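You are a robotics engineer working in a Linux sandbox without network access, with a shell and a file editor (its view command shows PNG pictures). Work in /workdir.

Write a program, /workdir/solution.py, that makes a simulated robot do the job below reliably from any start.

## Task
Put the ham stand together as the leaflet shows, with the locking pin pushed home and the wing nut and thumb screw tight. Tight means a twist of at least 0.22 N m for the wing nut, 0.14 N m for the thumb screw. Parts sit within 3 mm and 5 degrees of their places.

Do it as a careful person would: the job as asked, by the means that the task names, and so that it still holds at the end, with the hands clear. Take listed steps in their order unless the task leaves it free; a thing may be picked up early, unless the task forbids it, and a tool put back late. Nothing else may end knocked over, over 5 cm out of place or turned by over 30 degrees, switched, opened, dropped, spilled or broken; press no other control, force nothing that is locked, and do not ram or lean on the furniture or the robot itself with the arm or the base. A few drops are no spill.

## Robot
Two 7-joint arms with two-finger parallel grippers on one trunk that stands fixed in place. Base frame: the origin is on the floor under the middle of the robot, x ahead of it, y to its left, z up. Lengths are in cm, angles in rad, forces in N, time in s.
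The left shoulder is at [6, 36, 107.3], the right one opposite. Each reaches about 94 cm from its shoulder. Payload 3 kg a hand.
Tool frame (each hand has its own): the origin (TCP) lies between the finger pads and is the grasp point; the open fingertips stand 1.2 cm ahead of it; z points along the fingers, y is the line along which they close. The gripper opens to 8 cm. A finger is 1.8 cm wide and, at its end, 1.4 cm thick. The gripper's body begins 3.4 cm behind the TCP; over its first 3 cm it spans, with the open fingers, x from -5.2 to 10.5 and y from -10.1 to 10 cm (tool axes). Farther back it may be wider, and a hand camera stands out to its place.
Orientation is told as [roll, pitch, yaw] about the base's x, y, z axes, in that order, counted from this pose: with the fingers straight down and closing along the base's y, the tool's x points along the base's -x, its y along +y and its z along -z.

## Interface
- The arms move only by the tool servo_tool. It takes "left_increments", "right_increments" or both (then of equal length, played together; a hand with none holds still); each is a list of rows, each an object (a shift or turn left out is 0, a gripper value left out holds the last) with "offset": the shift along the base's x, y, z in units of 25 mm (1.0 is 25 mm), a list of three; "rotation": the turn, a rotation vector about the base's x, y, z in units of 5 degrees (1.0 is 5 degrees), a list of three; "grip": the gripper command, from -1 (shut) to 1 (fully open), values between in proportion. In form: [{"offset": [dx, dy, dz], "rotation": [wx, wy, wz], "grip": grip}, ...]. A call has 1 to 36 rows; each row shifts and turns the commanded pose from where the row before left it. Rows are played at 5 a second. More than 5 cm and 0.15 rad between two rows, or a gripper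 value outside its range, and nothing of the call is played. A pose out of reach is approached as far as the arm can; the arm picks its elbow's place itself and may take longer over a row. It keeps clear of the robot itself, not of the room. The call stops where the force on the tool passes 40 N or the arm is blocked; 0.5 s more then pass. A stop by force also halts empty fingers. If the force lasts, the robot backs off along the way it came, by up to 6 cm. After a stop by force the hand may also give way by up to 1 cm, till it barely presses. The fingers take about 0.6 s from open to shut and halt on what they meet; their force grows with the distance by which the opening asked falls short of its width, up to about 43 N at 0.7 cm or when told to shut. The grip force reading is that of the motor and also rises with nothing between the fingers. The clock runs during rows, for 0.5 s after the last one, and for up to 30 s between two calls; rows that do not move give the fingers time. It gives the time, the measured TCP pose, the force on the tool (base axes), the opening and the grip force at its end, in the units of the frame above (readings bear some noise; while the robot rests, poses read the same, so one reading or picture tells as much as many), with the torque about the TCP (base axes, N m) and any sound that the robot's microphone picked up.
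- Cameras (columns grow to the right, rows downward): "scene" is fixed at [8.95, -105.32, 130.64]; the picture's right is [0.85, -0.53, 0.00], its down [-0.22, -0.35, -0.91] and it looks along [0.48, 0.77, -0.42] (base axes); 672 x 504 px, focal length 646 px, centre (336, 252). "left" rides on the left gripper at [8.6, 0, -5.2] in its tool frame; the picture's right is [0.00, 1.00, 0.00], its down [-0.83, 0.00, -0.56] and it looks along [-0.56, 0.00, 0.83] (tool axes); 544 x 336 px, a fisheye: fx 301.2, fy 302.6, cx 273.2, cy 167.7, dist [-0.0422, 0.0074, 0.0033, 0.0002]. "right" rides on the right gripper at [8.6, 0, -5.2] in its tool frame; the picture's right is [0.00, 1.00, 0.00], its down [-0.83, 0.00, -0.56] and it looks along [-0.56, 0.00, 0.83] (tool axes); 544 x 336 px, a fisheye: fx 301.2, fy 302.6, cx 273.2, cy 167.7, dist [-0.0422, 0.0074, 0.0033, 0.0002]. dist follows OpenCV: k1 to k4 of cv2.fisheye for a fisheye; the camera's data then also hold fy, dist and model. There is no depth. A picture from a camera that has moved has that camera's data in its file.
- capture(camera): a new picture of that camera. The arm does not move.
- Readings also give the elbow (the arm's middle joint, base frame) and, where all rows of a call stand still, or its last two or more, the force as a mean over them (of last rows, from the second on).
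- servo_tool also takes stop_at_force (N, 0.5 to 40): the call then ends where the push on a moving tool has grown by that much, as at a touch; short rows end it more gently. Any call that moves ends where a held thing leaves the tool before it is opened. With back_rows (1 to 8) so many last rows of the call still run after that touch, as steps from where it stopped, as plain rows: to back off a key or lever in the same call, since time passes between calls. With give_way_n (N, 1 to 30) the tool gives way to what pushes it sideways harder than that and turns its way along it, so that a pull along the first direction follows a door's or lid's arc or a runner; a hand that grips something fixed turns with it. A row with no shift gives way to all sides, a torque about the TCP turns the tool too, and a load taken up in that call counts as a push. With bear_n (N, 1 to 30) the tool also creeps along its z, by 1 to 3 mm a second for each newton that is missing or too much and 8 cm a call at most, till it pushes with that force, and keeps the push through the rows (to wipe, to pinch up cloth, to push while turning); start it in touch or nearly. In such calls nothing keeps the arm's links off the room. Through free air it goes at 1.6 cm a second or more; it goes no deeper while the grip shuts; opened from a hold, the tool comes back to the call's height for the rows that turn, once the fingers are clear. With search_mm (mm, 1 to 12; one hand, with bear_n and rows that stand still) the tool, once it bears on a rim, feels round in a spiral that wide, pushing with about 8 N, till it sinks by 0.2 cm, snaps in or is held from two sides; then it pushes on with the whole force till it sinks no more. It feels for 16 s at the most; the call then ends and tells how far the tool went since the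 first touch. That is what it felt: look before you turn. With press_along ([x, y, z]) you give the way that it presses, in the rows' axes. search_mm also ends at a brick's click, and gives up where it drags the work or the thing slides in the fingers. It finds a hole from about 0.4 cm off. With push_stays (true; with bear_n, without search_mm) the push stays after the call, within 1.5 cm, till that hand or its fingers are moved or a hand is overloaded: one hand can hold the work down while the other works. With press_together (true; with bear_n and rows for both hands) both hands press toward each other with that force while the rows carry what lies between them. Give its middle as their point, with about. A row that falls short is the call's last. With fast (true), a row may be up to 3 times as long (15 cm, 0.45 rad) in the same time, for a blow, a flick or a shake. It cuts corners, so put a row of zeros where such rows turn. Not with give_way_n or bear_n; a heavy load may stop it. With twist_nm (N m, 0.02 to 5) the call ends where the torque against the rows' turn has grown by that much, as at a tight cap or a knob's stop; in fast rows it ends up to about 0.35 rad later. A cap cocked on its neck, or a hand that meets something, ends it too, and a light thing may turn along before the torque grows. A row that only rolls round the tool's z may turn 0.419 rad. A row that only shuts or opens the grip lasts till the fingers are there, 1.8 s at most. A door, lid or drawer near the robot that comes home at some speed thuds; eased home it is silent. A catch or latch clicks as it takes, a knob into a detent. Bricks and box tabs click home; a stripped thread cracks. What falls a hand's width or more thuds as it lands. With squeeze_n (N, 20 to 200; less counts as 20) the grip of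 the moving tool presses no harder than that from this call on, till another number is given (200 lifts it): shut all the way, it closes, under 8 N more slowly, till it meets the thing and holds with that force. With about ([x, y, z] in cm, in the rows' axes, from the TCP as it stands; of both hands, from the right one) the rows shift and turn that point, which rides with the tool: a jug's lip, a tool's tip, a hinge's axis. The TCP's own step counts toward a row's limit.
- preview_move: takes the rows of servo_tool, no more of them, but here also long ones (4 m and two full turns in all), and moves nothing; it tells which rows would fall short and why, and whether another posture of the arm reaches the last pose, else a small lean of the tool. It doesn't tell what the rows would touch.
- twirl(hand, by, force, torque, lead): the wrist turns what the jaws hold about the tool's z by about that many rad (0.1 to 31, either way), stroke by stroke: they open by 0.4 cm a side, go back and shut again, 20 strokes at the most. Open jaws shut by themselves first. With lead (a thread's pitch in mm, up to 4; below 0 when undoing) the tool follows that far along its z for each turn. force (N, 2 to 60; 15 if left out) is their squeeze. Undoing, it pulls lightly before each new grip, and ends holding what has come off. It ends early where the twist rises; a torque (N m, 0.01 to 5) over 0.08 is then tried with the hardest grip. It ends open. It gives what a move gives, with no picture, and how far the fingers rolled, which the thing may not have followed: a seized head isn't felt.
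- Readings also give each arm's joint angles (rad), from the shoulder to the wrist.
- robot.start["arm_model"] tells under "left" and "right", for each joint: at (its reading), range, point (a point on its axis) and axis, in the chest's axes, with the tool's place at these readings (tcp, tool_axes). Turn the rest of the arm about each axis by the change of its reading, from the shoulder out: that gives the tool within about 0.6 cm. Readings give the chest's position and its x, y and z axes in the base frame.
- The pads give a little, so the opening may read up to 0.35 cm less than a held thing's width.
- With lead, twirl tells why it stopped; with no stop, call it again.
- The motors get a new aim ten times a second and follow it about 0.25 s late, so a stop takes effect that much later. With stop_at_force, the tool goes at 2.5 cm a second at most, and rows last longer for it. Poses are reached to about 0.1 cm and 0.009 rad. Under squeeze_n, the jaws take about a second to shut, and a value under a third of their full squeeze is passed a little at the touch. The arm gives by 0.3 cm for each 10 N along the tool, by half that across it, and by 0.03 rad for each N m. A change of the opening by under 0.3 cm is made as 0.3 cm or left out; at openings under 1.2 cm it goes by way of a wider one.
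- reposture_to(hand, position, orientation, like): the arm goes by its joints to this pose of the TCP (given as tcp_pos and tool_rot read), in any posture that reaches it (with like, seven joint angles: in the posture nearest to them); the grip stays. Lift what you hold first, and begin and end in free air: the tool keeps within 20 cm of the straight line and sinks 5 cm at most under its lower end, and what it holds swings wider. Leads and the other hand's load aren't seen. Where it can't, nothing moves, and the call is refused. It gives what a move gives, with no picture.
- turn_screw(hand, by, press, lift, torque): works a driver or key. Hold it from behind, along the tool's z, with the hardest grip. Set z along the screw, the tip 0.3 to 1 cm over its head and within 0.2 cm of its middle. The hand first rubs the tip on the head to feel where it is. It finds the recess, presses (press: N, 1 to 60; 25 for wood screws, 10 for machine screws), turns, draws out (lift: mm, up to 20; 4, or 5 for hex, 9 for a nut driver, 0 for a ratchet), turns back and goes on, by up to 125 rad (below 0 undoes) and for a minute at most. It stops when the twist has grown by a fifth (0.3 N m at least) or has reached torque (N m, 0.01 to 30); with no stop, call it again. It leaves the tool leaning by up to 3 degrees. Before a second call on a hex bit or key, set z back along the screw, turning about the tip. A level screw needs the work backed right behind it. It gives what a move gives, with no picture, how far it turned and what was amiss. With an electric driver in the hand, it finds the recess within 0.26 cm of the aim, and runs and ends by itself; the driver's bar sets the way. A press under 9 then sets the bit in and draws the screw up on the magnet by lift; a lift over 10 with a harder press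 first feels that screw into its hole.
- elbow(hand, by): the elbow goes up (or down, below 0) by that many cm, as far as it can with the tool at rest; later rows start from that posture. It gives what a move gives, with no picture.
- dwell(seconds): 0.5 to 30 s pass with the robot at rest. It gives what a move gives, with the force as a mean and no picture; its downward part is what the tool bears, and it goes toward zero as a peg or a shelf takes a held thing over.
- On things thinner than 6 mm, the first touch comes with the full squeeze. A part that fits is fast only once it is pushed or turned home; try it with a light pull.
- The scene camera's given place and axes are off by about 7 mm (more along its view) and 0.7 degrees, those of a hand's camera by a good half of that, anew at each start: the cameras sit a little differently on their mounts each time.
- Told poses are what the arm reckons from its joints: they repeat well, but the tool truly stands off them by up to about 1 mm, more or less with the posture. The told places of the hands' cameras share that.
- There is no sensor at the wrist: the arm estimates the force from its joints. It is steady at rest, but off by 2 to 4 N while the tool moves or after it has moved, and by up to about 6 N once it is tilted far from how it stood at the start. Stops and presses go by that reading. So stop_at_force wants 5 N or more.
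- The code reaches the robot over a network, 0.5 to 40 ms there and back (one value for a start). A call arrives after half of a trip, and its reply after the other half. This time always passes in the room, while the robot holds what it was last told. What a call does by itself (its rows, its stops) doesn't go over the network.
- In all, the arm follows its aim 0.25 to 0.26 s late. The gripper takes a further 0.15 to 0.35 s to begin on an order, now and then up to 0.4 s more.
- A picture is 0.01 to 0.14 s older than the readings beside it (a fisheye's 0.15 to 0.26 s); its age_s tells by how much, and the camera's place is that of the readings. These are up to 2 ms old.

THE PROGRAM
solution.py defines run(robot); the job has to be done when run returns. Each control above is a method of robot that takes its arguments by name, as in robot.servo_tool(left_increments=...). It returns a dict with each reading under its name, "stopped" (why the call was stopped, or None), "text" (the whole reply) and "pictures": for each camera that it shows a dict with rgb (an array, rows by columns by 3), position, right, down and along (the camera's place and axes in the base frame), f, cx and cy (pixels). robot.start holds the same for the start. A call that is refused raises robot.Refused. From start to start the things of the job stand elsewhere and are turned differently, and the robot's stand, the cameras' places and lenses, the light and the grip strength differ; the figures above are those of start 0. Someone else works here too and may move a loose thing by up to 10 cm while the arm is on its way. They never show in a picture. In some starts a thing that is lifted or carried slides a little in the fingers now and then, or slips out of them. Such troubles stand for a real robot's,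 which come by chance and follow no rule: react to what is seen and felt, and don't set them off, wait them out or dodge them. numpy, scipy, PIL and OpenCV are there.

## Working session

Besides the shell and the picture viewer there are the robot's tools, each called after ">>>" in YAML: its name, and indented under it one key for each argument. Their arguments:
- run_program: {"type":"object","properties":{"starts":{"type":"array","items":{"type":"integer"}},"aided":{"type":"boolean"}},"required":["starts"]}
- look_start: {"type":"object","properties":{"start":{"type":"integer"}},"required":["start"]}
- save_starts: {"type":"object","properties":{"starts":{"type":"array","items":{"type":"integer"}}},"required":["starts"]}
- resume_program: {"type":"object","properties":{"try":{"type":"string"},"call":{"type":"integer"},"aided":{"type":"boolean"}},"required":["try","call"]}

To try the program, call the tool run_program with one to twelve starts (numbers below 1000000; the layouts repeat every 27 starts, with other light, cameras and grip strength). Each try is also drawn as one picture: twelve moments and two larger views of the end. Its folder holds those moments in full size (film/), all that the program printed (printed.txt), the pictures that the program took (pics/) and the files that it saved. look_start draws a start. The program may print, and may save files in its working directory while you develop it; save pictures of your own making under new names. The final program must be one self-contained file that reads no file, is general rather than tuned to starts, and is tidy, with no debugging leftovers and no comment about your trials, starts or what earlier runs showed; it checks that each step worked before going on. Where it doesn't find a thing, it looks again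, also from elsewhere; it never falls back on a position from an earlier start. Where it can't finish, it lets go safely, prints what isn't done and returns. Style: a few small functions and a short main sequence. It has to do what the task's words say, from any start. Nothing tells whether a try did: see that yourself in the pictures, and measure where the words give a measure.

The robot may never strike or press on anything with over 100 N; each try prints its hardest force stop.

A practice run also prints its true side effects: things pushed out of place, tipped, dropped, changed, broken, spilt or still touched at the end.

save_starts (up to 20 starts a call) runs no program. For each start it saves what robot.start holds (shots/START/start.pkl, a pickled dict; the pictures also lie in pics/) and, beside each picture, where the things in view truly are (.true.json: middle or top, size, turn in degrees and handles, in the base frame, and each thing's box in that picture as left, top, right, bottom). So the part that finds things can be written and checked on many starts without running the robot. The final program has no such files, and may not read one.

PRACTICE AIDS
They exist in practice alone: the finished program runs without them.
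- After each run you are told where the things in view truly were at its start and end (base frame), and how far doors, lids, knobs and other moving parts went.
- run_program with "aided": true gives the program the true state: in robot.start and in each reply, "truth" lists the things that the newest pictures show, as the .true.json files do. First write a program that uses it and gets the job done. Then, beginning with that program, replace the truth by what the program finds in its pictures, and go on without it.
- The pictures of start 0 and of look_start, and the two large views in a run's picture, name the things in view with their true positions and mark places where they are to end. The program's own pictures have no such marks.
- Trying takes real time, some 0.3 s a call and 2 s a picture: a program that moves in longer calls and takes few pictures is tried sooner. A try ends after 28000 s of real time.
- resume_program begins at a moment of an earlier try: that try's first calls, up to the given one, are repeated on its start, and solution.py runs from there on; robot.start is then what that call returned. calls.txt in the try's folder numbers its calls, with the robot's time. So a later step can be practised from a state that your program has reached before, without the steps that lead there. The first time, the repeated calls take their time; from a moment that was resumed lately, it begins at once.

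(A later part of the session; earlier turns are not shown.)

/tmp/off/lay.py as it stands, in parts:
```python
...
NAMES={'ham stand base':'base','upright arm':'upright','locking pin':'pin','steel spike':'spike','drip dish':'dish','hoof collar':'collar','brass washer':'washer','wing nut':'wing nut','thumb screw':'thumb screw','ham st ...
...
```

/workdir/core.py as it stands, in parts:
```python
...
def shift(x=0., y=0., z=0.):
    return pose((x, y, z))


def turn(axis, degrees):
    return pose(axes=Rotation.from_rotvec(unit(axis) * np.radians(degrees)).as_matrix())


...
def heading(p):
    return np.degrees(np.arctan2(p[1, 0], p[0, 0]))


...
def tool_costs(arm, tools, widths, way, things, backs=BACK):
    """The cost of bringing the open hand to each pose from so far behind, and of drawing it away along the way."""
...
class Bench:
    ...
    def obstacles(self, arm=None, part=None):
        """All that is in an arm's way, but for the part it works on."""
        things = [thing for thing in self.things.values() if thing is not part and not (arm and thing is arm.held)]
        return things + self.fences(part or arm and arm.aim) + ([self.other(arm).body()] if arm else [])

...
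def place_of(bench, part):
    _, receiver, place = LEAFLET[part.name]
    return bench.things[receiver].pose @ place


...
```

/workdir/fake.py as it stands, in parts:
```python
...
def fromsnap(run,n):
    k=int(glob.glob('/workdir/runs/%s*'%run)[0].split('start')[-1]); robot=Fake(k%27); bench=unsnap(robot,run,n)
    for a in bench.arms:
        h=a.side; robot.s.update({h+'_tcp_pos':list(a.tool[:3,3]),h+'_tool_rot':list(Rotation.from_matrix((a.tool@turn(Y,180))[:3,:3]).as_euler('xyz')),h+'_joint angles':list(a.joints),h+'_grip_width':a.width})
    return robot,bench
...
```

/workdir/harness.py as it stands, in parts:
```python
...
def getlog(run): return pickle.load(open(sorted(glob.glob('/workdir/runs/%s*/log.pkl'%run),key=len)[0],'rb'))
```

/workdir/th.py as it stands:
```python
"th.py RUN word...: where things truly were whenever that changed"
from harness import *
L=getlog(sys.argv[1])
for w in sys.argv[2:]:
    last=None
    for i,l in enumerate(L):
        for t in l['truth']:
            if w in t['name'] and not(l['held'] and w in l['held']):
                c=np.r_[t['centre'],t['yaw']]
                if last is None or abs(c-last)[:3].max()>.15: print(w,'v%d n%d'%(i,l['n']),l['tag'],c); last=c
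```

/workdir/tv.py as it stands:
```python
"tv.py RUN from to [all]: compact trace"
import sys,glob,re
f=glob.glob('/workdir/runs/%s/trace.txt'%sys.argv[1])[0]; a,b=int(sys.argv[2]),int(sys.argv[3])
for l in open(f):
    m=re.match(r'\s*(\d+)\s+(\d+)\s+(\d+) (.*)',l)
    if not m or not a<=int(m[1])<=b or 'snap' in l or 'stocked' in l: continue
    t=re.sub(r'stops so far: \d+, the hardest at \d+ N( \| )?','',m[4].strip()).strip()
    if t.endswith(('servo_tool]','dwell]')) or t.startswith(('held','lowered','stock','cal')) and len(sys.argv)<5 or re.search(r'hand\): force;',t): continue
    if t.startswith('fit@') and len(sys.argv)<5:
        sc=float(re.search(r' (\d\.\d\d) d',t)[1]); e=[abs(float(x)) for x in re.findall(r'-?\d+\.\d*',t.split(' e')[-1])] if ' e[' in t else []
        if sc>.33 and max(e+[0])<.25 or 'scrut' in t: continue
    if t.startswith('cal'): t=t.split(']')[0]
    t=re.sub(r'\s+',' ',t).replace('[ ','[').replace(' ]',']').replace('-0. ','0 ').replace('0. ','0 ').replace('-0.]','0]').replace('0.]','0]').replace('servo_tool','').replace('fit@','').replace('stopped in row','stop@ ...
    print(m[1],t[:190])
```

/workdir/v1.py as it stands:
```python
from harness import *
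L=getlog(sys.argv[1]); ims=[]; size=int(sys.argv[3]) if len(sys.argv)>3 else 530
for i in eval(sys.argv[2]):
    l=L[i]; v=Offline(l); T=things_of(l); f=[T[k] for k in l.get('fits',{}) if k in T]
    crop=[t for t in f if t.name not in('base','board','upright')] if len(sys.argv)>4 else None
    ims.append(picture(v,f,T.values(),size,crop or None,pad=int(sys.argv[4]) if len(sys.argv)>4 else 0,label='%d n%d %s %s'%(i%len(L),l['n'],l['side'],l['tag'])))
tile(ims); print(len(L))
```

```bash
cd /workdir; python tv.py 035_start138 980 1200 all | cut -c1-200 | head -120; python th.py 035_start138 spike base dish
```

```text
982 twist 2 0.03 3.8 [(17.0, 103.5)]
985 twist 2 0.11 3.8 [(13.0, 103.5)]
988 twist 2 0.08 3.8 [(9.0, 103.5)]
991 twist 2 0.06 3.8 [(5.0, 103.5)]
994 twist 2 0.03 3.8 [(1.0, 103.5)]
997 twist 2 -0.11 3.8 [(-3.0, 103.5)]
1000 twist 2 -0.08 3.8 [(-7.0, 103.5)]
1003 twist 2 0.01 3.8 [(-11.0, 103.5)]
1003 wrung False [(-11.0, 103.5)]
1007 inspect v140 wing nut 0.58 d[-0.01 -0.1 0.05] [0.1 -0.7 13.7] e[0 0 0.1]
1007 inspect v140 upright 0.40 d[0.01 0 0] [0 0 0] e[0 0 0]
1007 inspect v140 wing nut 0.57 d[-0.01 -0.07 0.02] [-0.2 -0.3 -1.] e[0 0 0]
1007 inspect v140 upright 0.43 d[0 0.01 -0.02] [0 0 -0.1] e[0 0 0]
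1007 inspect v140 wing nut 0.58 d[-0.01 -0.04 -0.02] [-0.3 0 -15.7] e[0 0.1 0]
1007 inspect v140 upright 0.42 d[0 0.01 -0.01] [0 0 0] e[0 0 0]
1007 inspected [0.71 0.09 0.39]
1007 Trouble: the wing nut does not get tight
1007 at run:1749 work:1740 install:1725 spin_on:1663
1010 stock ('wing nut',)
1042 find_tops v150 base 0.54 d[-0.06 0.07 0] [-0.1 -0.1 0] e[0 0 0]
1042 cal [0.58 0.53 0.48 0.44 0.43 0.44 0.49 0.61 0.48 0.27
1051 scrutinize v153 wing nut 0.57 d[0.01 0.07 -0.1] [-0.5 -0.3 -0.8] e[0 0.1 0]
1051 close wing nut 0.57 [73. -13.5 102.3]
1057 cal [0.58 0.54 0.49 0.44 0.42 0.44 0.47 0.57 0.54 0.45 0.53 0.53
1057 INSTALL wing nut
1061 check v156 upright 0.49 d[0.02 0.01 -0.02] [0.1 0 0.3] e[0 0 0]
1063 stroke 60 of 60 w1.50 [0.0, -0.3, -0.2] 0.08 [(-82.0, 103.5)]
1065 stroke 60 of 60 w1.48 [-1.6, -1.0, -0.6] -0.09 [(-135.0, 103.5)]
1067 stroke 60 of 60 w3.84 [-0.5, -1.0, 0.4] -0.03 [(165.0, 103.5)]
1069 stroke 60 of 60 w1.54 [-1.1, 0.0, -0.6] 0.04 [(100.0, 103.4)]
1071 stroke 60 of 60 w1.48 [-2.0, 0.5, -0.9] 0.07 [(45.0, 103.4)]
1073 stroke 60 of 60 w3.84 [-1.1, -0.9, -0.6] -0.03 [(-15.0, 103.4)]
1075 stroke 60 of 60 w1.52 [0.1, -0.6, -0.9] -0.04 [(-80.0, 103.4)]
1077 stroke 60 of 60 w1.46 [-1.0, -0.2, -0.3] -0.09 [(-135.0, 103.4)]
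1079 stroke 60 of 60 w3.84 [-2.2, -0.2, 0.5] 0.09 [(166.0, 103.3)]
1081 stroke 60 of 60 w1.50 [-2.0, -0.3, -0.9] -0.13 [(99.0, 103.3)]
1083 stroke 60 of 60 w1.46 [-1.0, -0.4, -0.3] -0.01 [(46.0, 103.3)]
1085 stroke 60 of 60 w3.84 [-0.1, -1.2, -0.6] 0.17 [(-15.0, 103.3)]
1087 stroke 60 of 60 w1.52 [-1.3, 0.2, -1.2] 0.13 [(-80.0, 103.3)]
1089 stroke 60 of 60 w1.46 [-1.3, 0.1, -0.7] -0.03 [(-135.0, 103.2)]
1091 stroke 60 of 60 w3.84 [-1.5, -0.2, -0.4] 0.07 [(165.0, 103.2)]
1093 stroke 60 of 60 w1.50 [-1.0, -0.2, -0.3] 0.01 [(99.0, 103.2)]
1095 stroke 60 of 60 w1.48 [-1.9, 0.7, 1.0] -0.01 [(45.0, 103.2)]
1097 stroke 60 of 60 w3.84 [-1.6, -0.7, 0.1] 0.02 [(-15.0, 103.1)]
1099 stroke 60 of 60 w1.50 [-1.8, 0.1, -1.4] 0.09 [(-81.0, 103.1)]
1101 stroke 60 of 60 w1.46 [0.7, 0.0, -0.7] 0.05 [(-136.0, 103.1)]
1103 stroke 60 of 60 w3.84 [-1.0, -0.3, 0.3] -0.01 [(165.0, 103.1)]
1105 stroke 60 of 60 w1.50 [-0.3, -0.4, 0.3] -0.01 [(99.0, 103.1)]
1107 stroke 60 of 60 w1.48 [-0.2, -0.4, -0.7] 0.2 [(51.0, 103.0)]
1109 [1109 ] stop@ 4 (right hand): the held thing left the tool; 
1109 stroke 18 of 60 w1.48 [0.8, 1.3, 1.7] 0.03 [(86.0, 103.1)]
1114 inspect v157 wing nut 0.56 d[0.1 -0.02 0.12] [-0.3 0.5 -3.9] e[0.1 -0.1 0]
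1114 inspect v157 upright 0.39 d[0 0.01 -0.02] [0 0 0] e[-0.1 0 0]
1114 inspect v157 wing nut 0.54 d[-0.03 0.13 -0.09] [0.3 -0.3 10.6] e[0 0.1 -0.2]
1114 inspect v157 upright 0.44 d[0 0.01 0] [0 0 0] e[0 0.1 0.1]
1114 inspected [0.21 0.09 0.58]
1118 check v158 upright 0.48 d[-0.04 -0.12 -0.01] [-0.5 -0.1 0.4] e[-0.1 0 0]
1119 wring right tilt 17 heading 129 [(86.0, 103.1)]
1123 twist 4 0.13 5.4 [(86.0, 103.1)]
1124 shut right 0.46 36.2 [-2.6, 5.9, 1.3]
1127 twist 2 -0.04 0.46 [(66.0, 103.1)]
1130 twist 2 0.01 0.46 [(63.0, 103.1)]
1133 twist 2 0.06 0.44 [(60.0, 103.1)]
1136 twist 2 0.13 0.44 [(58.0, 103.1)]
1139 twist 2 0.24 0.4 [(55.0, 103.1)]
1142 twist 2 0.3 0.38 [(52.0, 103.1)]
1145 twist 2 0.32 0.36 [(50.0, 103.1)]
1148 twist 2 0.34 0.34 [(48.0, 103.1)]
1148 wrung False [(48.0, 103.1)]
1158 Trouble: the wing nut is not in its place
1158 at run:1749 work:1740 install:1725 spin_on:1662 <genexpr>:1662 tighten:1649 inspect:1422
1161 Not done: wing nut, thumb screw
1161 clock 1939 real 2292
spike v0 n4 none [ 74.5  -2.5  82.9 -90. ]
spike v40 n189 spike [  72.8  -40.1   83.5 -121. ]
spike v159 n1152 wing nut [ 72.4 -38.9  84.  153. ]
base v0 n4 none [ 72.9 -27.6  83.5 -90. ]
base v159 n1152 wing nut [ 73.3 -28.7  83.5 -89. ]
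dish v0 n4 none [ 63.7  22.5  82.4 -90. ]
dish v2 n10 none [ 95.   21.   81.8 180. ]
dish v3 n13 none [ 63.7  22.5  82.4 -90. ]
dish v3 n13 none [ 95.   21.   81.8 180. ]
dish v4 n16 none [ 63.7  22.5  82.4 -90. ]
dish v4 n16 none [ 95.   21.   81.8 180. ]
dish v5 n19 none [ 63.7  22.5  82.4 -90. ]
dish v5 n19 none [ 95.   21.   81.8 180. ]
dish v6 n23 none [ 63.7  22.5  82.4 -90. ]
dish v6 n23 none [ 95.   21.   81.8 180. ]
dish v6 n23 none [ 95.  -20.   81.8 180. ]
dish v7 n26 none [ 63.7  22.5  82.4 -90. ]
dish v7 n26 none [ 95.   21.   81.8 180. ]
dish v7 n26 none [ 95.  -20.   81.8 180. ]
dish v8 n30 none [ 63.7  22.5  82.4 -90. ]
dish v8 n30 none [ 95.   21.   81.8 180. ]
dish v8 n30 none [ 95.  -20.   81.8 180. ]
dish v9 n33 none [ 63.7  22.5  82.4 -90. ]
dish v9 n33 none [ 95.   21.   81.8 180. ]
dish v9 n33 none [ 95.  -20.   81.8 180. ]
dish v10 n37 none [ 63.7  22.5  82.4 -90. ]
dish v10 n37 none [ 95.   21.   81.8 180. ]
dish v10 n37 none [ 95.  -20.   81.8 180. ]
dish v11 n40 none [ 63.7  22.5  82.4 -90. ]
dish v11 n40 none [ 95.   21.   81.8 180. ]
dish v11 n40 none [ 95.  -20.   81.8 180. ]
dish v12 n43 none [ 63.7  22.5  82.4 -90. ]
dish v12 n43 none [ 95.   21.   81.8 180. ]
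dish v12 n43 none [ 95.  -20.   81.8 180. ]
dish v13 n47 none [ 63.7  22.5  82.4 -90. ]
dish v13 n47 none [ 95.   21.   81.8 180. ]
dish v13 n47 none [ 95.  -20.   81.8 180. ]
dish v14 n50 none [ 63.7  22.5  82.4 -90. ]
dish v14 n50 none [ 95.   21.   81.8 180. ]
dish v14 n50 none [ 95.  -20.   81.8 180. ]
dish v15 n53 none [ 63.7  22.5  82.4 -90. ]
dish v15 n53 none [ 95.   21.   81.8 180. ]
dish v15 n53 none [ 95.  -20.   81.8 180. ]
dish v16 n57 none [ 63.7  22.5  82.4 -90. ]
dish v16 n57 none [ 95.   21.   81.8 180. ]
dish v16 n57 none [ 95.  -20.   81.8 180. ]
dish v17 n60 none [ 63.7  22.5  82.4 -90. ]
dish v17 n60 none [ 95.   21.   81.8 180. ]
dish v17 n60 none [ 95.  -20.   81.8 180. ]
dish v18 n63 none [ 63.7  22.5  82.4 -90. ]
dish v18 n63 none [ 95.   21.   81.8 180. ]
dish v18 n63 none [ 95.  -20.   81.8 180. ]
dish v19 n67 none [ 63.7  22.5  82.4 -90. ]
dish v19 n67 none [ 95.   21.   81.8 180. ]
dish v19 n67 none [ 95.  -20.   81.8 180. ]
dish v20 n70 none [ 63.7  22.5  82.4 -90. ]
dish v20 n70 none [ 95.   21.   81.8 180. ]
dish v20 n70 none [ 95.  -20.   81.8 180. ]
dish v21 n74 first block [ 63.7  22.5  82.4 -90. ]
dish v21 n74 first block [ 95.   21.   81.8 180. ]
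dish v21 n74 first block [ 95.  -20.   81.8 180. ]
dish v22 n84 first block [ 63.7  22.5  82.4 -90. ]
dish v22 n84 first block [ 95.   21.   81.8 180. ]
dish v22 n84 first block [ 95.  -20.   81.8 180. ]
dish v23 n87 first block [ 63.7  22.5  82.4 -90. ]
dish v23 n87 first block [ 95.   21.   81.8 180. ]
dish v23 n87 first block [ 95.  -20.   81.8 180. ]
dish v24 n90 first block [ 63.7  22.5  82.4 -90. ]
dish v24 n90 first block [ 95.   21.   81.8 180. ]
dish v24 n90 first block [ 95.  -20.   81.8 180. ]
dish v25 n97 first block [ 63.7  22.5  82.4 -90. ]
dish v25 n97 first block [ 95.   21.   81.8 180. ]
dish v25 n97 first block [ 95.  -20.   81.8 180. ]
dish v26 n102 second block [ 63.7  22.5  82.4 -90. ]
dish v26 n102 second block [ 95.   21.   81.8 180. ]
dish v26 n102 second block [ 95.  -20.   81.8 180. ]
dish v27 n115 second block [ 63.7  22.5  82.4 -90. ]
dish v27 n115 second block [ 95.   21.   81.8 180. ]
dish v27 n115 second block [ 95.  -20.   81.8 180. ]
dish v28 n118 second block [ 63.7  22.5  82.4 -90. ]
dish v28 n118 second block [ 95.   21.   81.8 180. ]
dish v28 n118 second block [ 95.  -20.   81.8 180. ]
dish v29 n121 second block [ 63.7  22.5  82.4 -90. ]
dish v29 n121 second block [ 95.   21.   81.8 180. ]
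dish v29 n121 second block [ 95.  -20.   81.8 180. ]
dish v30 n127 second block [ 63.7  22.5  82.4 -90. ]
dish v30 n127 second block [ 95.   21.   81.8 180. ]
dish v30 n127 second block [ 95.  -20.   81.8 180. ]
dish v31 n131 second block [ 63.7  22.5  82.4 -90. ]
dish v31 n131 second block [ 95.   21.   81.8 180. ]
dish v31 n131 second block [ 95.  -20.   81.8 180. ]
dish v32 n142 second block [ 63.7  22.5  82.4 -90. ]
dish v32 n142 second block [ 95.   21.   81.8 180. ]
dish v32 n142 second block [ 95.  -20.   81.8 180. ]
dish v33 n145 second block [ 63.7  22.5  82.4 -90. ]
dish v33 n145 second block [ 95.   21.   81.8 180. ]
dish v33 n145 second block [ 95.  -20.   81.8 180. ]
dish v34 n148 second block [ 63.7  22.5  82.4 -90. ]
dish v34 n148 second block [ 95.   21.   81.8 180. ]
dish v34 n148 second block [ 95.  -20.   81.8 180. ]
dish v35 n155 second block [ 63.7  22.5  82.4 -90. ]
dish v35 n155 second block [ 95.   21.   81.8 180. ]
dish v35 n155 second block [ 95.  -20.   81.8 180. ]
dish v36 n159 spike [ 63.7  22.5  82.4 -90. ]
dish v36 n159 spike [ 95.   21.   81.8 180. ]
dish v36 n159 spike [ 95.  -20.   81.8 180. ]
dish v37 n172 spike [ 63.7  22.5  82.4 -90. ]
dish v37 n172 spike [ 95.   21.   81.8 180. ]
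dish v37 n172 spike [ 95.  -20.   81.8 180. ]
dish v38 n175 spike [ 63.7  22.5  82.4 -90. ]
dish v38 n175 spike [ 95.   21.   81.8 180. ]
dish v38 n175 spike [ 95.  -20.   81.8 180. ]
dish v39 n178 spike [ 63.7  22.5  82.4 -90. ]
dish v39 n178 spike [ 95.   21.   81.8 180. ]
dish v39 n178 spike [ 95.  -20.   81.8 180. ]
dish v40 n189 spike [ 63.7  22.5  82.4 -90. ]
dish v40 n189 spike [ 95.   21.   81.8 180. ]
dish v40 n189 spike [ 95.  -20.   81.8 180. ]
dish v41 n192 spike [ 63.7  22.5  82.4 -90. ]
dish v41 n192 spike [ 95.   21.   81.8 180. ]
dish v41 n192 spike [ 95.  -20.   81.8 180. ]
dish v42 n196 dish [ 63.7  22.5  82.4 -90. ]
dish v42 n196 dish [ 95.   21.   81.8 180. ]
dish v42 n196 dish [ 95.  -20.   81.8 180. ]
dish v46 n224 dish [ 72.8 -27.4  83.6 -90. ]
dish v46 n224 dish [ 95.   21.   81.8 180. ]
dish v46 n224 dish [ 95.  -20.   81.8 180. ]
dish v47 n227 dish [ 72.8 -27.4  83.6 -90. ]
dish v47 n227 dish [ 95.   21.   81.8 180. ]
dish v47 n227 dish [ 95.  -20.   81.8 180. ]
dish v48 n230 dish [ 72.8 -27.4  83.6 -90. ]
dish v48 n230 dish [ 95.   21.   81.8 180. ]
dish v48 n230 dish [ 95.  -20.   81.8 180. ]
dish v49 n235 upright [ 72.8 -27.4  83.6 -90. ]
dish v49 n235 upright [ 95.   21.   81.8 180. ]
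dish v49 n235 upright [ 95.  -20.   81.8 180. ]
dish v50 n248 upright [ 72.8 -27.4  83.6 -90. ]
dish v50 n248 upright [ 95.   21.   81.8 180. ]
dish v50 n248 upright [ 95.  -20.   81.8 180. ]
dish v51 n251 upright [ 72.8 -27.4  83.6 -90. ]
dish v51 n251 upright [ 95.   21.   81.8 180. ]
dish v51 n251 upright [ 95.  -20.   81.8 180. ]
dish v52 n254 upright [ 72.8 -27.4  83.6 -90. ]
dish v52 n254 upright [ 95.   21.   81.8 180. ]
dish v52 n254 upright [ 95.  -20.   81.8 180. ]
dish v53 n266 upright [ 72.8 -27.4  83.6 -90. ]
dish v53 n266 upright [ 95.   21.   81.8 180. ]
dish v53 n266 upright [ 95.  -20.   81.8 180. ]
dish v54 n270 pin [ 72.8 -27.4  83.6 -90. ]
dish v54 n270 pin [ 95.   21.   81.8 180. ]
dish v54 n270 pin [ 95.  -20.   81.8 180. ]
dish v55 n279 pin [ 72.8 -27.4  83.6 -90. ]
dish v55 n279 pin [ 95.   21.   81.8 180. ]
dish v55 n279 pin [ 95.  -20.   81.8 180. ]
dish v56 n283 pin [ 72.8 -27.4  83.6 -90. ]
dish v56 n283 pin [ 95.   21.   81.8 180. ]
dish v56 n283 pin [ 95.  -20.   81.8 180. ]
dish v57 n285 pin [ 72.8 -27.4  83.6 -90. ]
dish v57 n285 pin [ 95.   21.   81.8 180. ]
dish v57 n285 pin [ 95.  -20.   81.8 180. ]
dish v58 n287 pin [ 72.8 -27.4  83.6 -90. ]
dish v58 n287 pin [ 95.   21.   81.8 180. ]
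dish v58 n287 pin [ 95.  -20.   81.8 180. ]
dish v59 n290 pin [ 72.8 -27.4  83.6 -90. ]
dish v59 n290 pin [ 95.   21.   81.8 180. ]
dish v59 n290 pin [ 95.  -20.   81.8 180. ]
dish v60 n292 pin [ 72.8 -27.4  83.6 -90. ]
dish v60 n292 pin [ 95.   21.   81.8 180. ]
dish v60 n292 pin [ 95.  -20.   81.8 180. ]
dish v61 n298 pin [ 72.8 -27.4  83.6 -90. ]
dish v61 n298 pin [ 95.   21.   81.8 180. ]
dish v61 n298 pin [ 95.  -20.   81.8 180. ]
dish v62 n324 pin [ 72.8 -27.4  83.6 -90. ]
dish v62 n324 pin [ 95.   21.   81.8 180. ]
dish v62 n324 pin [ 95.  -20.   81.8 180. ]
dish v63 n330 collar [ 72.8 -27.4  83.6 -90. ]
dish v63 n330 collar [ 95.   21.   81.8 180. ]
dish v63 n330 collar [ 95.  -20.   81.8 180. ]
dish v64 n343 collar [ 72.8 -27.4  83.6 -90. ]
dish v64 n343 collar [ 95.   21.   81.8 180. ]
dish v64 n343 collar [ 95.  -20.   81.8 180. ]
dish v65 n346 collar [ 72.8 -27.4  83.6 -90. ]
dish v65 n346 collar [ 95.   21.   81.8 180. ]
dish v65 n346 collar [ 95.  -20.   81.8 180. ]
dish v66 n349 collar [ 72.8 -27.4  83.6 -90. ]
dish v66 n349 collar [ 95.   21.   81.8 180. ]
dish v66 n349 collar [ 95.  -20.   81.8 180. ]
dish v67 n360 collar [ 72.8 -27.4  83.6 -90. ]
dish v67 n360 collar [ 95.   21.   81.8 180. ]
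dish v67 n360 collar [ 95.  -20.   81.8 180. ]
dish v68 n364 washer [ 72.8 -27.4  83.6 -90. ]
dish v68 n364 washer [ 95.   21.   81.8 180. ]
dish v68 n364 washer [ 95.  -20.   81.8 180. ]
dish v69 n375 washer [ 72.8 -27.4  83.6 -90. ]
dish v69 n375 washer [ 95.   21.   81.8 180. ]
dish v69 n375 washer [ 95.  -20.   81.8 180. ]
dish v70 n378 washer [ 72.8 -27.4  83.6 -90. ]
dish v70 n378 washer [ 95.   21.   81.8 180. ]
dish v70 n378 washer [ 95.  -20.   81.8 180. ]
dish v71 n381 washer [ 72.8 -27.4  83.6 -90. ]
dish v71 n381 washer [ 95.   21.   81.8 180. ]
dish v71 n381 washer [ 95.  -20.   81.8 180. ]
dish v72 n391 washer [ 72.8 -27.4  83.6 -90. ]
dish v72 n391 washer [ 95.   21.   81.8 180. ]
dish v72 n391 washer [ 95.  -20.   81.8 180. ]
dish v73 n400 washer [ 72.8 -27.4  83.6 -90. ]
dish v73 n400 washer [ 95.   21.   81.8 180. ]
dish v73 n400 washer [ 95.  -20.   81.8 180. ]
dish v74 n402 washer [ 72.8 -27.4  83.6 -90. ]
dish v74 n402 washer [ 95.   21.   81.8 180. ]
dish v74 n402 washer [ 95.  -20.   81.8 180. ]
dish v75 n406 washer [ 72.8 -27.4  83.6 -90. ]
dish v75 n406 washer [ 95.   21.   81.8 180. ]
dish v75 n406 washer [ 95.  -20.   81.8 180. ]
dish v76 n409 washer [ 72.8 -27.4  83.6 -90. ]
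dish v76 n409 washer [ 95.   21.   81.8 180. ]
dish v76 n409 washer [ 95.  -20.   81.8 180. ]
dish v77 n412 washer [ 72.8 -27.4  83.6 -90. ]
dish v77 n412 washer [ 95.   21.   81.8 180. ]
dish v77 n412 washer [ 95.  -20.   81.8 180. ]
dish v78 n416 washer [ 72.8 -27.4  83.6 -90. ]
dish v78 n416 washer [ 95.   21.   81.8 180. ]
dish v78 n416 washer [ 95.  -20.   81.8 180. ]
dish v79 n420 washer [ 72.8 -27.4  83.6 -90. ]
dish v79 n420 washer [ 95.   21.   81.8 180. ]
dish v79 n420 washer [ 95.  -20.   81.8 180. ]
dish v80 n423 washer [ 72.8 -27.4  83.6 -90. ]
dish v80 n423 washer [ 95.   21.   81.8 180. ]
dish v80 n423 washer [ 95.  -20.   81.8 180. ]
dish v81 n426 washer [ 72.8 -27.4  83.6 -90. ]
dish v81 n426 washer [ 95.   21.   81.8 180. ]
dish v81 n426 washer [ 95.  -20.   81.8 180. ]
dish v82 n429 washer [ 72.8 -27.4  83.6 -90. ]
dish v82 n429 washer [ 95.   21.   81.8 180. ]
dish v82 n429 washer [ 95.  -20.   81.8 180. ]
dish v83 n432 washer [ 72.8 -27.4  83.6 -90. ]
dish v83 n432 washer [ 95.   21.   81.8 180. ]
dish v83 n432 washer [ 95.  -20.   81.8 180. ]
dish v84 n435 washer [ 72.8 -27.4  83.6 -90. ]
dish v84 n435 washer [ 95.   21.   81.8 180. ]
dish v84 n435 washer [ 95.  -20.   81.8 180. ]
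dish v85 n438 washer [ 72.8 -27.4  83.6 -90. ]
dish v85 n438 washer [ 95.   21.   81.8 180. ]
dish v85 n438 washer [ 95.  -20.   81.8 180. ]
dish v86 n441 washer [ 72.8 -27.4  83.6 -90. ]
dish v86 n441 washer [ 95.   21.   81.8 180. ]
dish v86 n441 washer [ 95.  -20.   81.8 180. ]
dish v87 n444 washer [ 72.8 -27.4  83.6 -90. ]
dish v87 n444 washer [ 95.   21.   81.8 180. ]
dish v87 n444 washer [ 95.  -20.   81.8 180. ]
dish v88 n449 wing nut [ 72.8 -27.4  83.6 -90. ]
dish v88 n449 wing nut [ 95.   21.   81.8 180. ]
dish v88 n449 wing nut [ 95.  -20.   81.8 180. ]
dish v89 n460 wing nut [ 72.8 -27.4  83.6 -90. ]
dish v89 n460 wing nut [ 95.   21.   81.8 180. ]
dish v89 n460 wing nut [ 95.  -20.   81.8 180. ]
dish v90 n463 wing nut [ 72.8 -27.4  83.6 -90. ]
dish v90 n463 wing nut [ 95.   21.   81.8 180. ]
dish v90 n463 wing nut [ 95.  -20.   81.8 180. ]
dish v91 n466 wing nut [ 72.8 -27.4  83.6 -90. ]
dish v91 n466 wing nut [ 95.   21.   81.8 180. ]
dish v91 n466 wing nut [ 95.  -20.   81.8 180. ]
dish v92 n472 wing nut [ 72.8 -27.4  83.6 -90. ]
dish v92 n472 wing nut [ 95.   21.   81.8 180. ]
dish v92 n472 wing nut [ 95.  -20.   81.8 180. ]
dish v93 n478 wing nut [ 72.8 -27.4  83.6 -90. ]
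dish v93 n478 wing nut [ 95.   21.   81.8 180. ]
dish v93 n478 wing nut [ 95.  -20.   81.8 180. ]
dish v94 n487 wing nut [ 72.8 -27.4  83.6 -90. ]
dish v94 n487 wing nut [ 95.   21.   81.8 180. ]
dish v94 n487 wing nut [ 95.  -20.   81.8 180. ]
dish v95 n490 wing nut [ 72.8 -27.4  83.6 -90. ]
dish v95 n490 wing nut [ 95.   21.   81.8 180. ]
dish v95 n490 wing nut [ 95.  -20.   81.8 180. ]
dish v96 n493 wing nut [ 72.8 -27.4  83.6 -90. ]
dish v96 n493 wing nut [ 95.   21.   81.8 180. ]
dish v96 n493 wing nut [ 95.  -20.   81.8 180. ]
dish v97 n504 wing nut [ 72.8 -27.4  83.6 -90. ]
dish v97 n504 wing nut [ 95.   21.   81.8 180. ]
dish v97 n504 wing nut [ 95.  -20.   81.8 180. ]
dish v98 n508 wing nut [ 72.8 -27.4  83.6 -90. ]
dish v98 n508 wing nut [ 95.   21.   81.8 180. ]
dish v98 n508 wing nut [ 95.  -20.   81.8 180. ]
dish v99 n515 wing nut [ 72.8 -27.4  83.6 -90. ]
dish v99 n515 wing nut [ 95.   21.   81.8 180. ]
dish v99 n515 wing nut [ 95.  -20.   81.8 180. ]
dish v100 n519 wing nut [ 72.8 -27.4  83.6 -90. ]
dish v100 n519 wing nut [ 95.   21.   81.8 180. ]
dish v100 n519 wing nut [ 95.  -20.   81.8 180. ]
dish v101 n553 wing nut [ 72.8 -27.4  83.6 -90. ]
dish v101 n553 wing nut [ 95.   21.   81.8 180. ]
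dish v101 n553 wing nut [ 95.  -20.   81.8 180. ]
dish v102 n557 wing nut [ 72.8 -27.4  83.6 -90. ]
dish v102 n557 wing nut [ 95.   21.   81.8 180. ]
dish v102 n557 wing nut [ 95.  -20.   81.8 180. ]
dish v103 n591 wing nut [ 72.8 -27.4  83.6 -90. ]
dish v103 n591 wing nut [ 95.   21.   81.8 180. ]
dish v103 n591 wing nut [ 95.  -20.   81.8 180. ]
dish v104 n595 wing nut [ 72.8 -27.4  83.6 -90. ]
dish v104 n595 wing nut [ 95.   21.   81.8 180. ]
dish v104 n595 wing nut [ 95.  -20.   81.8 180. ]
dish v105 n629 wing nut [ 72.8 -27.4  83.6 -90. ]
dish v105 n629 wing nut [ 95.   21.   81.8 180. ]
dish v105 n629 wing nut [ 95.  -20.   81.8 180. ]
dish v106 n633 wing nut [ 72.8 -27.4  83.6 -90. ]
dish v106 n633 wing nut [ 95.   21.   81.8 180. ]
dish v106 n633 wing nut [ 95.  -20.   81.8 180. ]
dish v107 n667 wing nut [ 72.8 -27.4  83.6 -90. ]
dish v107 n667 wing nut [ 95.   21.   81.8 180. ]
dish v107 n667 wing nut [ 95.  -20.   81.8 180. ]
dish v108 n671 wing nut [ 72.8 -27.4  83.6 -90. ]
dish v108 n671 wing nut [ 95.   21.   81.8 180. ]
dish v108 n671 wing nut [ 95.  -20.   81.8 180. ]
dish v109 n705 wing nut [ 72.8 -27.4  83.6 -90. ]
dish v109 n705 wing nut [ 95.   21.   81.8 180. ]
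dish v109 n705 wing nut [ 95.  -20.   81.8 180. ]
dish v110 n709 wing nut [ 72.8 -27.4  83.6 -90. ]
dish v110 n709 wing nut [ 95.   21.   81.8 180. ]
dish v110 n709 wing nut [ 95.  -20.   81.8 180. ]
dish v111 n743 wing nut [ 72.8 -27.4  83.6 -90. ]
dish v111 n743 wing nut [ 95.   21.   81.8 180. ]
dish v111 n743 wing nut [ 95.  -20.   81.8 180. ]
dish v112 n750 wing nut [ 72.8 -27.4  83.6 -90. ]
dish v112 n750 wing nut [ 95.   21.   81.8 180. ]
dish v112 n750 wing nut [ 95.  -20.   81.8 180. ]
dish v113 n752 wing nut [ 72.8 -27.4  83.6 -90. ]
dish v113 n752 wing nut [ 95.   21.   81.8 180. ]
dish v113 n752 wing nut [ 95.  -20.   81.8 180. ]
dish v114 n756 wing nut [ 72.8 -27.4  83.6 -90. ]
dish v114 n756 wing nut [ 95.   21.   81.8 180. ]
dish v114 n756 wing nut [ 95.  -20.   81.8 180. ]
dish v115 n759 wing nut [ 72.8 -27.4  83.6 -90. ]
dish v115 n759 wing nut [ 95.   21.   81.8 180. ]
dish v115 n759 wing nut [ 95.  -20.   81.8 180. ]
dish v116 n762 wing nut [ 72.8 -27.4  83.6 -90. ]
dish v116 n762 wing nut [ 95.   21.   81.8 180. ]
dish v116 n762 wing nut [ 95.  -20.   81.8 180. ]
dish v117 n765 wing nut [ 72.8 -27.4  83.6 -90. ]
dish v117 n765 wing nut [ 95.   21.   81.8 180. ]
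dish v117 n765 wing nut [ 95.  -20.   81.8 180. ]
dish v118 n769 wing nut [ 72.8 -27.4  83.6 -90. ]
dish v118 n769 wing nut [ 95.   21.   81.8 180. ]
dish v118 n769 wing nut [ 95.  -20.   81.8 180. ]
dish v119 n772 wing nut [ 72.8 -27.4  83.6 -90. ]
dish v119 n772 wing nut [ 95.   21.   81.8 180. ]
dish v119 n772 wing nut [ 95.  -20.   81.8 180. ]
dish v120 n775 wing nut [ 72.8 -27.4  83.6 -90. ]
dish v120 n775 wing nut [ 95.   21.   81.8 180. ]
dish v120 n775 wing nut [ 95.  -20.   81.8 180. ]
dish v121 n778 wing nut [ 72.8 -27.4  83.6 -90. ]
dish v121 n778 wing nut [ 95.   21.   81.8 180. ]
dish v121 n778 wing nut [ 95.  -20.   81.8 180. ]
dish v122 n781 wing nut [ 72.8 -27.4  83.6 -90. ]
dish v122 n781 wing nut [ 95.   21.   81.8 180. ]
dish v122 n781 wing nut [ 95.  -20.   81.8 180. ]
dish v123 n784 wing nut [ 72.8 -27.4  83.6 -90. ]
dish v123 n784 wing nut [ 95.   21.   81.8 180. ]
dish v123 n784 wing nut [ 95.  -20.   81.8 180. ]
dish v124 n787 wing nut [ 72.8 -27.4  83.6 -90. ]
dish v124 n787 wing nut [ 95.   21.   81.8 180. ]
dish v124 n787 wing nut [ 95.  -20.   81.8 180. ]
dish v125 n790 wing nut [ 72.8 -27.4  83.6 -90. ]
dish v125 n790 wing nut [ 95.   21.   81.8 180. ]
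dish v125 n790 wing nut [ 95.  -20.   81.8 180. ]
dish v126 n793 wing nut [ 72.8 -27.4  83.6 -90. ]
dish v126 n793 wing nut [ 95.   21.   81.8 180. ]
dish v126 n793 wing nut [ 95.  -20.   81.8 180. ]
dish v127 n797 wing nut [ 72.8 -27.4  83.6 -90. ]
dish v127 n797 wing nut [ 95.   21.   81.8 180. ]
dish v127 n797 wing nut [ 95.  -20.   81.8 180. ]
dish v128 n810 wing nut [ 72.8 -27.4  83.6 -90. ]
dish v128 n810 wing nut [ 95.   21.   81.8 180. ]
dish v128 n810 wing nut [ 95.  -20.   81.8 180. ]
dish v129 n814 wing nut [ 72.8 -27.4  83.6 -90. ]
dish v129 n814 wing nut [ 95.   21.   81.8 180. ]
dish v129 n814 wing nut [ 95.  -20.   81.8 180. ]
dish v130 n834 wing nut [ 72.9 -27.5  83.6 -90. ]
dish v130 n834 wing nut [ 95.   21.   81.8 180. ]
dish v130 n834 wing nut [ 95.  -20.   81.8 180. ]
dish v131 n838 wing nut [ 72.9 -27.5  83.6 -90. ]
dish v131 n838 wing nut [ 95.   21.   81.8 180. ]
dish v131 n838 wing nut [ 95.  -20.   81.8 180. ]
dish v132 n872 wing nut [ 72.9 -27.5  83.6 -90. ]
dish v132 n872 wing nut [ 95.   21.   81.8 180. ]
dish v132 n872 wing nut [ 95.  -20.   81.8 180. ]
dish v133 n876 wing nut [ 72.9 -27.5  83.6 -90. ]
dish v133 n876 wing nut [ 95.   21.   81.8 180. ]
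dish v133 n876 wing nut [ 95.  -20.   81.8 180. ]
dish v134 n910 wing nut [ 72.9 -27.5  83.6 -90. ]
dish v134 n910 wing nut [ 95.   21.   81.8 180. ]
dish v134 n910 wing nut [ 95.  -20.   81.8 180. ]
dish v135 n914 wing nut [ 72.9 -27.5  83.6 -90. ]
dish v135 n914 wing nut [ 95.   21.   81.8 180. ]
dish v135 n914 wing nut [ 95.  -20.   81.8 180. ]
dish v136 n948 wing nut [ 72.9 -27.5  83.6 -90. ]
dish v136 n948 wing nut [ 95.   21.   81.8 180. ]
dish v136 n948 wing nut [ 95.  -20.   81.8 180. ]
dish v137 n952 wing nut [ 72.9 -27.5  83.6 -90. ]
dish v137 n952 wing nut [ 95.   21.   81.8 180. ]
dish v137 n952 wing nut [ 95.  -20.   81.8 180. ]
dish v138 n969 wing nut [ 72.9 -27.5  83.6 -90. ]
dish v138 n969 wing nut [ 95.   21.   81.8 180. ]
dish v138 n969 wing nut [ 95.  -20.   81.8 180. ]
dish v139 n973 wing nut [ 72.9 -27.5  83.6 -90. ]
dish v139 n973 wing nut [ 95.   21.   81.8 180. ]
dish v139 n973 wing nut [ 95.  -20.   81.8 180. ]
dish v140 n1007 wing nut [ 72.9 -27.5  83.6 -90. ]
dish v140 n1007 wing nut [ 95.   21.   81.8 180. ]
dish v140 n1007 wing nut [ 95.  -20.   81.8 180. ]
dish v141 n1014 wing nut [ 72.9 -27.5  83.6 -90. ]
dish v141 n1014 wing nut [ 95.   21.   81.8 180. ]
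dish v141 n1014 wing nut [ 95.  -20.   81.8 180. ]
dish v142 n1016 wing nut [ 72.9 -27.5  83.6 -90. ]
dish v142 n1016 wing nut [ 95.   21.   81.8 180. ]
dish v142 n1016 wing nut [ 95.  -20.   81.8 180. ]
dish v143 n1020 wing nut [ 72.9 -27.5  83.6 -90. ]
dish v143 n1020 wing nut [ 95.   21.   81.8 180. ]
dish v143 n1020 wing nut [ 95.  -20.   81.8 180. ]
dish v144 n1023 wing nut [ 72.9 -27.5  83.6 -90. ]
dish v144 n1023 wing nut [ 95.   21.   81.8 180. ]
dish v144 n1023 wing nut [ 95.  -20.   81.8 180. ]
dish v145 n1026 wing nut [ 72.9 -27.5  83.6 -90. ]
dish v145 n1026 wing nut [ 95.   21.   81.8 180. ]
dish v145 n1026 wing nut [ 95.  -20.   81.8 180. ]
dish v146 n1029 wing nut [ 72.9 -27.5  83.6 -90. ]
dish v146 n1029 wing nut [ 95.   21.   81.8 180. ]
dish v146 n1029 wing nut [ 95.  -20.   81.8 180. ]
dish v147 n1033 wing nut [ 72.9 -27.5  83.6 -90. ]
dish v147 n1033 wing nut [ 95.   21.   81.8 180. ]
dish v147 n1033 wing nut [ 95.  -20.   81.8 180. ]
dish v148 n1036 wing nut [ 72.9 -27.5  83.6 -90. ]
dish v148 n1036 wing nut [ 95.   21.   81.8 180. ]
dish v148 n1036 wing nut [ 95.  -20.   81.8 180. ]
dish v149 n1039 wing nut [ 72.9 -27.5  83.6 -90. ]
dish v149 n1039 wing nut [ 95.   21.   81.8 180. ]
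dish v149 n1039 wing nut [ 95.  -20.   81.8 180. ]
dish v150 n1042 wing nut [ 72.9 -27.5  83.6 -90. ]
dish v150 n1042 wing nut [ 95.   21.   81.8 180. ]
dish v150 n1042 wing nut [ 95.  -20.   81.8 180. ]
dish v151 n1045 wing nut [ 72.9 -27.5  83.6 -90. ]
dish v151 n1045 wing nut [ 95.   21.   81.8 180. ]
dish v151 n1045 wing nut [ 95.  -20.   81.8 180. ]
dish v152 n1048 wing nut [ 72.9 -27.5  83.6 -90. ]
dish v152 n1048 wing nut [ 95.   21.   81.8 180. ]
dish v152 n1048 wing nut [ 95.  -20.   81.8 180. ]
dish v153 n1051 wing nut [ 72.9 -27.5  83.6 -90. ]
dish v153 n1051 wing nut [ 95.   21.   81.8 180. ]
dish v153 n1051 wing nut [ 95.  -20.   81.8 180. ]
dish v154 n1054 wing nut [ 72.9 -27.5  83.6 -90. ]
dish v154 n1054 wing nut [ 95.   21.   81.8 180. ]
dish v154 n1054 wing nut [ 95.  -20.   81.8 180. ]
dish v155 n1057 wing nut [ 72.9 -27.5  83.6 -90. ]
dish v155 n1057 wing nut [ 95.   21.   81.8 180. ]
dish v155 n1057 wing nut [ 95.  -20.   81.8 180. ]
dish v156 n1061 wing nut [ 72.9 -27.5  83.6 -90. ]
dish v156 n1061 wing nut [ 95.   21.   81.8 180. ]
dish v156 n1061 wing nut [ 95.  -20.   81.8 180. ]
dish v157 n1114 wing nut [ 72.9 -27.5  83.6 -90. ]
dish v157 n1114 wing nut [ 95.   21.   81.8 180. ]
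dish v157 n1114 wing nut [ 95.  -20.   81.8 180. ]
dish v158 n1118 wing nut [ 72.9 -27.5  83.6 -90. ]
dish v158 n1118 wing nut [ 95.   21.   81.8 180. ]
dish v158 n1118 wing nut [ 95.  -20.   81.8 180. ]
dish v159 n1152 wing nut [ 73.3 -28.6  83.6 -89. ]
dish v159 n1152 wing nut [ 95.   21.   81.8 180. ]
dish v159 n1152 wing nut [ 95.  -20.   81.8 180. ]
dish v160 n1155 wing nut [ 73.3 -28.6  83.6 -89. ]
dish v160 n1155 wing nut [ 95.   21.   81.8 180. ]
dish v160 n1155 wing nut [ 95.  -20.   81.8 180. ]
dish v161 n1158 wing nut [ 73.3 -28.6  83.6 -89. ]
dish v161 n1158 wing nut [ 95.   21.   81.8 180. ]
dish v161 n1158 wing nut [ 95.  -20.   81.8 180. ]
```

```bash
cd /workdir; cat > th.py <<'E'
"th.py RUN word...: where things truly were whenever that changed"
from harness import *
L=getlog(sys.argv[1])
for w in sys.argv[2:]:
    last={}; k=0
    for i,l in enumerate(L):
        for t in l['truth']:
            if w in t['name'] and t['name'] in NAMES and not(l['held'] and w in l['held']):
                c=np.r_[t['centre'],t['yaw']]
                if (t['name'] not in last or abs(c-last[t['name']])[:3].max()>.15) and k<14: print(t['name'],'v%d n%d'%(i,l['n']),l['tag'],c); last[t['name']]=c; k+=1
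E
grep -n NAMES= harness.py | cut -c1-400; awk '$1>=1146 && $1<=1158' runs/035_start138/trace.txt | cut -c1-250; grep -E '^ *(1124|114[5-9]|115[0-2])\b' runs/035_start138/calls.txt | cut -c1-300; python v1.py 035_start138 "[158,159,160,161]" 450
```

```text
1148 1911 2262    twist 2 0.34 0.34 [(48.0, 103.1)]
1148 1911 2262    wrung False [(48.0, 103.1)]
1158 1928 2285 Trouble: the wing nut is not in its place
1158 1928 2285    at run:1749 work:1740 install:1725 spin_on:1662 <genexpr>:1662 tighten:1649 inspect:1422
1158 1928 2285 == snap 1158 trouble
1124 1888.9 s servo_tool
1145 1908.4 s dwell
1146 1909.2 s servo_tool
1147 1910.2 s dwell
1148 1911.2 s dwell
1149 1913.5 s servo_tool
1150 1915.1 s servo_tool
1151 1916.1 s dwell
1152 1916.1 s capture
162
```

View /tmp/a.png

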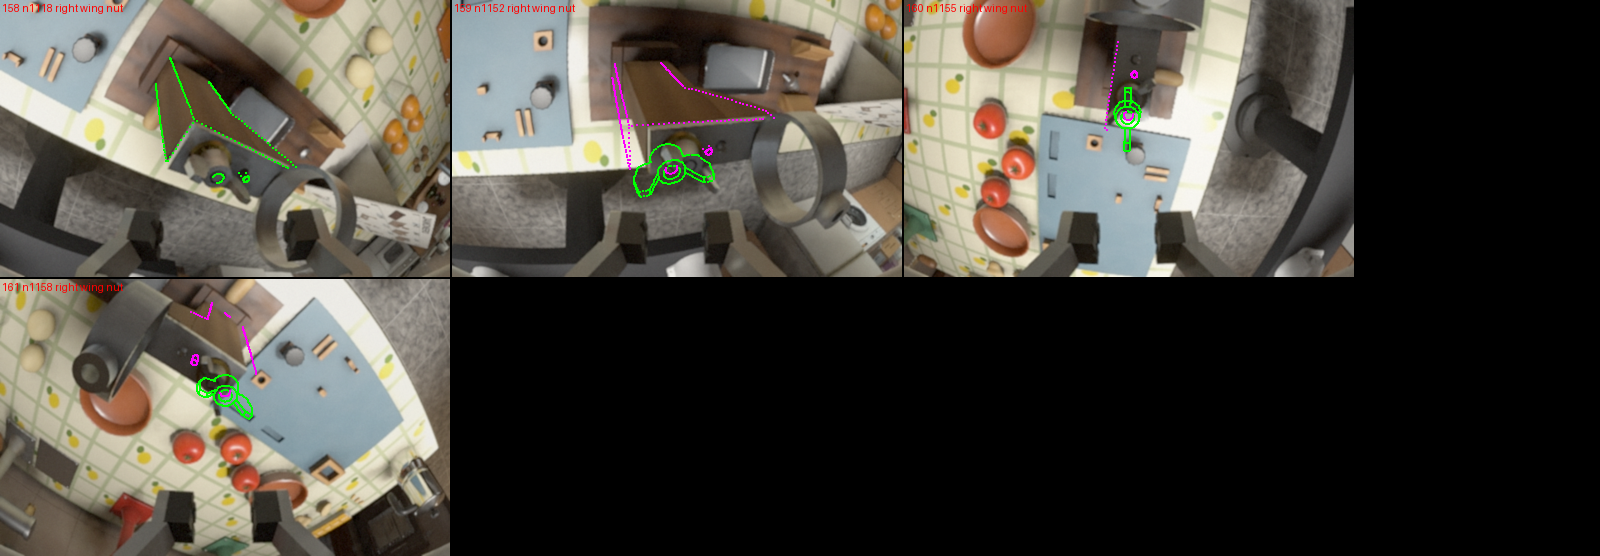

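```bash
cd /workdir; cat x12.py | head -40; grep -n "snap" runs/035_start112/trace.txt | awk '{print $6,$7,$8}' | tr '\n' ';'; echo;  grep -n "snap" runs/035_start133/trace.txt | awk '{print $6,$7,$8}' | tr '\n' ';'; echo; grep -c stroke runs/035_start*/trace.txt; for r in 112 133 138 141; do grep stroke runs/035_start$r/trace.txt | awk '{print $7}' | uniq -c | tr '\n' ' '; echo; done
```

```text
"the pin step offline from a snapshot, with the base moved about"
from fake import *
import warnings; warnings.simplefilter('ignore')
core.rough_fit=lambda*a:0
_s=core.seize
def seize(b,arm,p,g): arm.robot.want=g.width; _s(b,arm,p,g); out.append('%s%s%.0f'%(p.name[:1],arm.side[0],np.degrees(np.arccos(-arm.tool[2,2].clip(-1,1)))))
core.seize=seize
def bear(arm,way,n,**k):
    if arm.held and arm.held.shape is PIN: arm.move(shift(*way*offset(bench,arm.held)[0])@arm.tool)
Arm.bear=bear
for dx,dy,dyaw in eval(sys.argv[3]):
    robot,bench=fromsnap(sys.argv[1],int(sys.argv[2])); out=[]; t=time.time()
    B=bench.things['base'].pose; M=shift(dx,dy)@shift(*B[:3,3])@turn(Z,dyaw)@shift(*-B[:3,3])
    for n in ['base']+bench.done: bench.things[n].pose=M@bench.things[n].pose
    try:
        for n in bench.to_do()[:int(sys.argv[4])]: install(bench,n)
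        bench.park_both()
    except Trouble as e: out.append('FAIL %s@%s'%(e,'/'.join(f.name for f in traceback.extract_tb(sys.exc_info()[2])[2:])))
    print(dx,dy,dyaw,'%.0fs'%(time.time()-t),*out,flush=True)
snap 67 stock;snap 122 stock;snap 152 first;snap 185 second;snap 215 spike;snap 246 dish;snap 278 upright;snap 333 pin;snap 367 collar;snap 389 trouble;snap 451 stock;snap 487 washer;snap 498 trouble;snap 561 stock;snap 923 trouble;snap 975 stock;1328 trouble ;1380 stock ;1555 wing nut;1615 thumb screw;1655 stock ;
snap 69 stock;snap 129 stock;snap 160 first;snap 189 second;snap 219 spike;snap 251 dish;snap 286 upright;snap 331 trouble;snap 387 stock;snap 462 pin;snap 473 trouble;snap 527 stock;snap 557 collar;snap 558 trouble;snap 561 trouble;snap 604 trouble;snap 679 stock;snap 713 collar;snap 749 washer;snap 874 trouble;snap 926 stock;snap 960 wing;1019 thumb screw;1059 stock ;
runs/035_start112/trace.txt:108
runs/035_start133/trace.txt:41
runs/035_start138/trace.txt:29
runs/035_start141/trace.txt:39
    105 40       3 rolled: 
     38 60       3 rolled: 
      5 80      24 60 
     36 60       3 rolled: 
```

```bash
cd /workdir; cat > x14.py <<'E'
"costs of each yaw for the nut strokes, and what limits them"
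from fake import *
import warnings; warnings.simplefilter('ignore')
for run,n in (('035_start112',561),('035_start133',749),('035_start138',1057),('035_start141',None)):
    try: robot,b=fromsnap(run,n)
    except Exception as e: print(run,'no snap'); continue
    nut=b.things['wing nut']; print(run, place_of(b,nut)[:3,3].round(1), round(heading(place_of(b,nut))))
    tools=np.array([shift(z=1.7)@turn(Z,-yaw)@DOWN for yaw in range(0,360,10)])
    for arm in b.arms:
        ob=b.obstacles(None,nut)
        for label,things in (('all',ob),('nofence',[t for t in ob if t.name!='fence']),('none',[])):
            c=tool_costs(arm,place_of(b,nut)@tools,3.94+.7,Z*1.33,things)
            print(arm.side[0],label.ljust(8),' '.join('%d:%.0f'%(10*k,x) for k,x in enumerate(c) if x<np.inf and (label!='none' or k%3==0)))
E
OMP_NUM_THREADS=1 python x14.py
```

```text
035_start112 [ 57.3 -25.4 101.8] 88
l all      
l nofence  
l none     
r all      30:0 40:2 110:27 140:0 150:0 160:0 170:0 180:1 320:0 330:0
r nofence  30:0 40:2 110:27 140:0 150:0 160:0 170:0 180:1 320:0 330:0
r none     0:0 30:0 60:0 90:0 120:0 150:0 180:0 240:1 270:0 300:0 330:0
035_start133 [ 56.5 -40.9 101.8] 88
l all      
l nofence  
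l none     
r all      30:0 40:2 50:26 110:20 140:0 150:0 160:0 170:0 180:1 190:0 200:1 220:4 320:0 330:0
r nofence  30:0 40:2 50:26 110:20 140:0 150:0 160:0 170:0 180:1 190:0 200:1 220:4 320:0 330:0
r none     0:0 30:0 60:0 90:0 120:0 150:0 180:0 240:2 270:0 300:0 330:0
035_start138 [ 72.9 -13.5 101.8] -91
l all      
l nofence  
l none     
r all      30:1 40:5 110:18 140:0 150:0 160:0 170:0 180:1 190:0 200:0 210:0 220:4 290:25 320:0 330:1
r nofence  30:1 40:5 110:18 140:0 150:0 160:0 170:0 180:1 190:0 200:0 210:0 220:4 290:25 320:0 330:1
r none     0:1 30:1 60:0 90:0 120:0 150:0 180:0 210:0 240:0 270:0 300:0 330:0
035_start141 no snap
```

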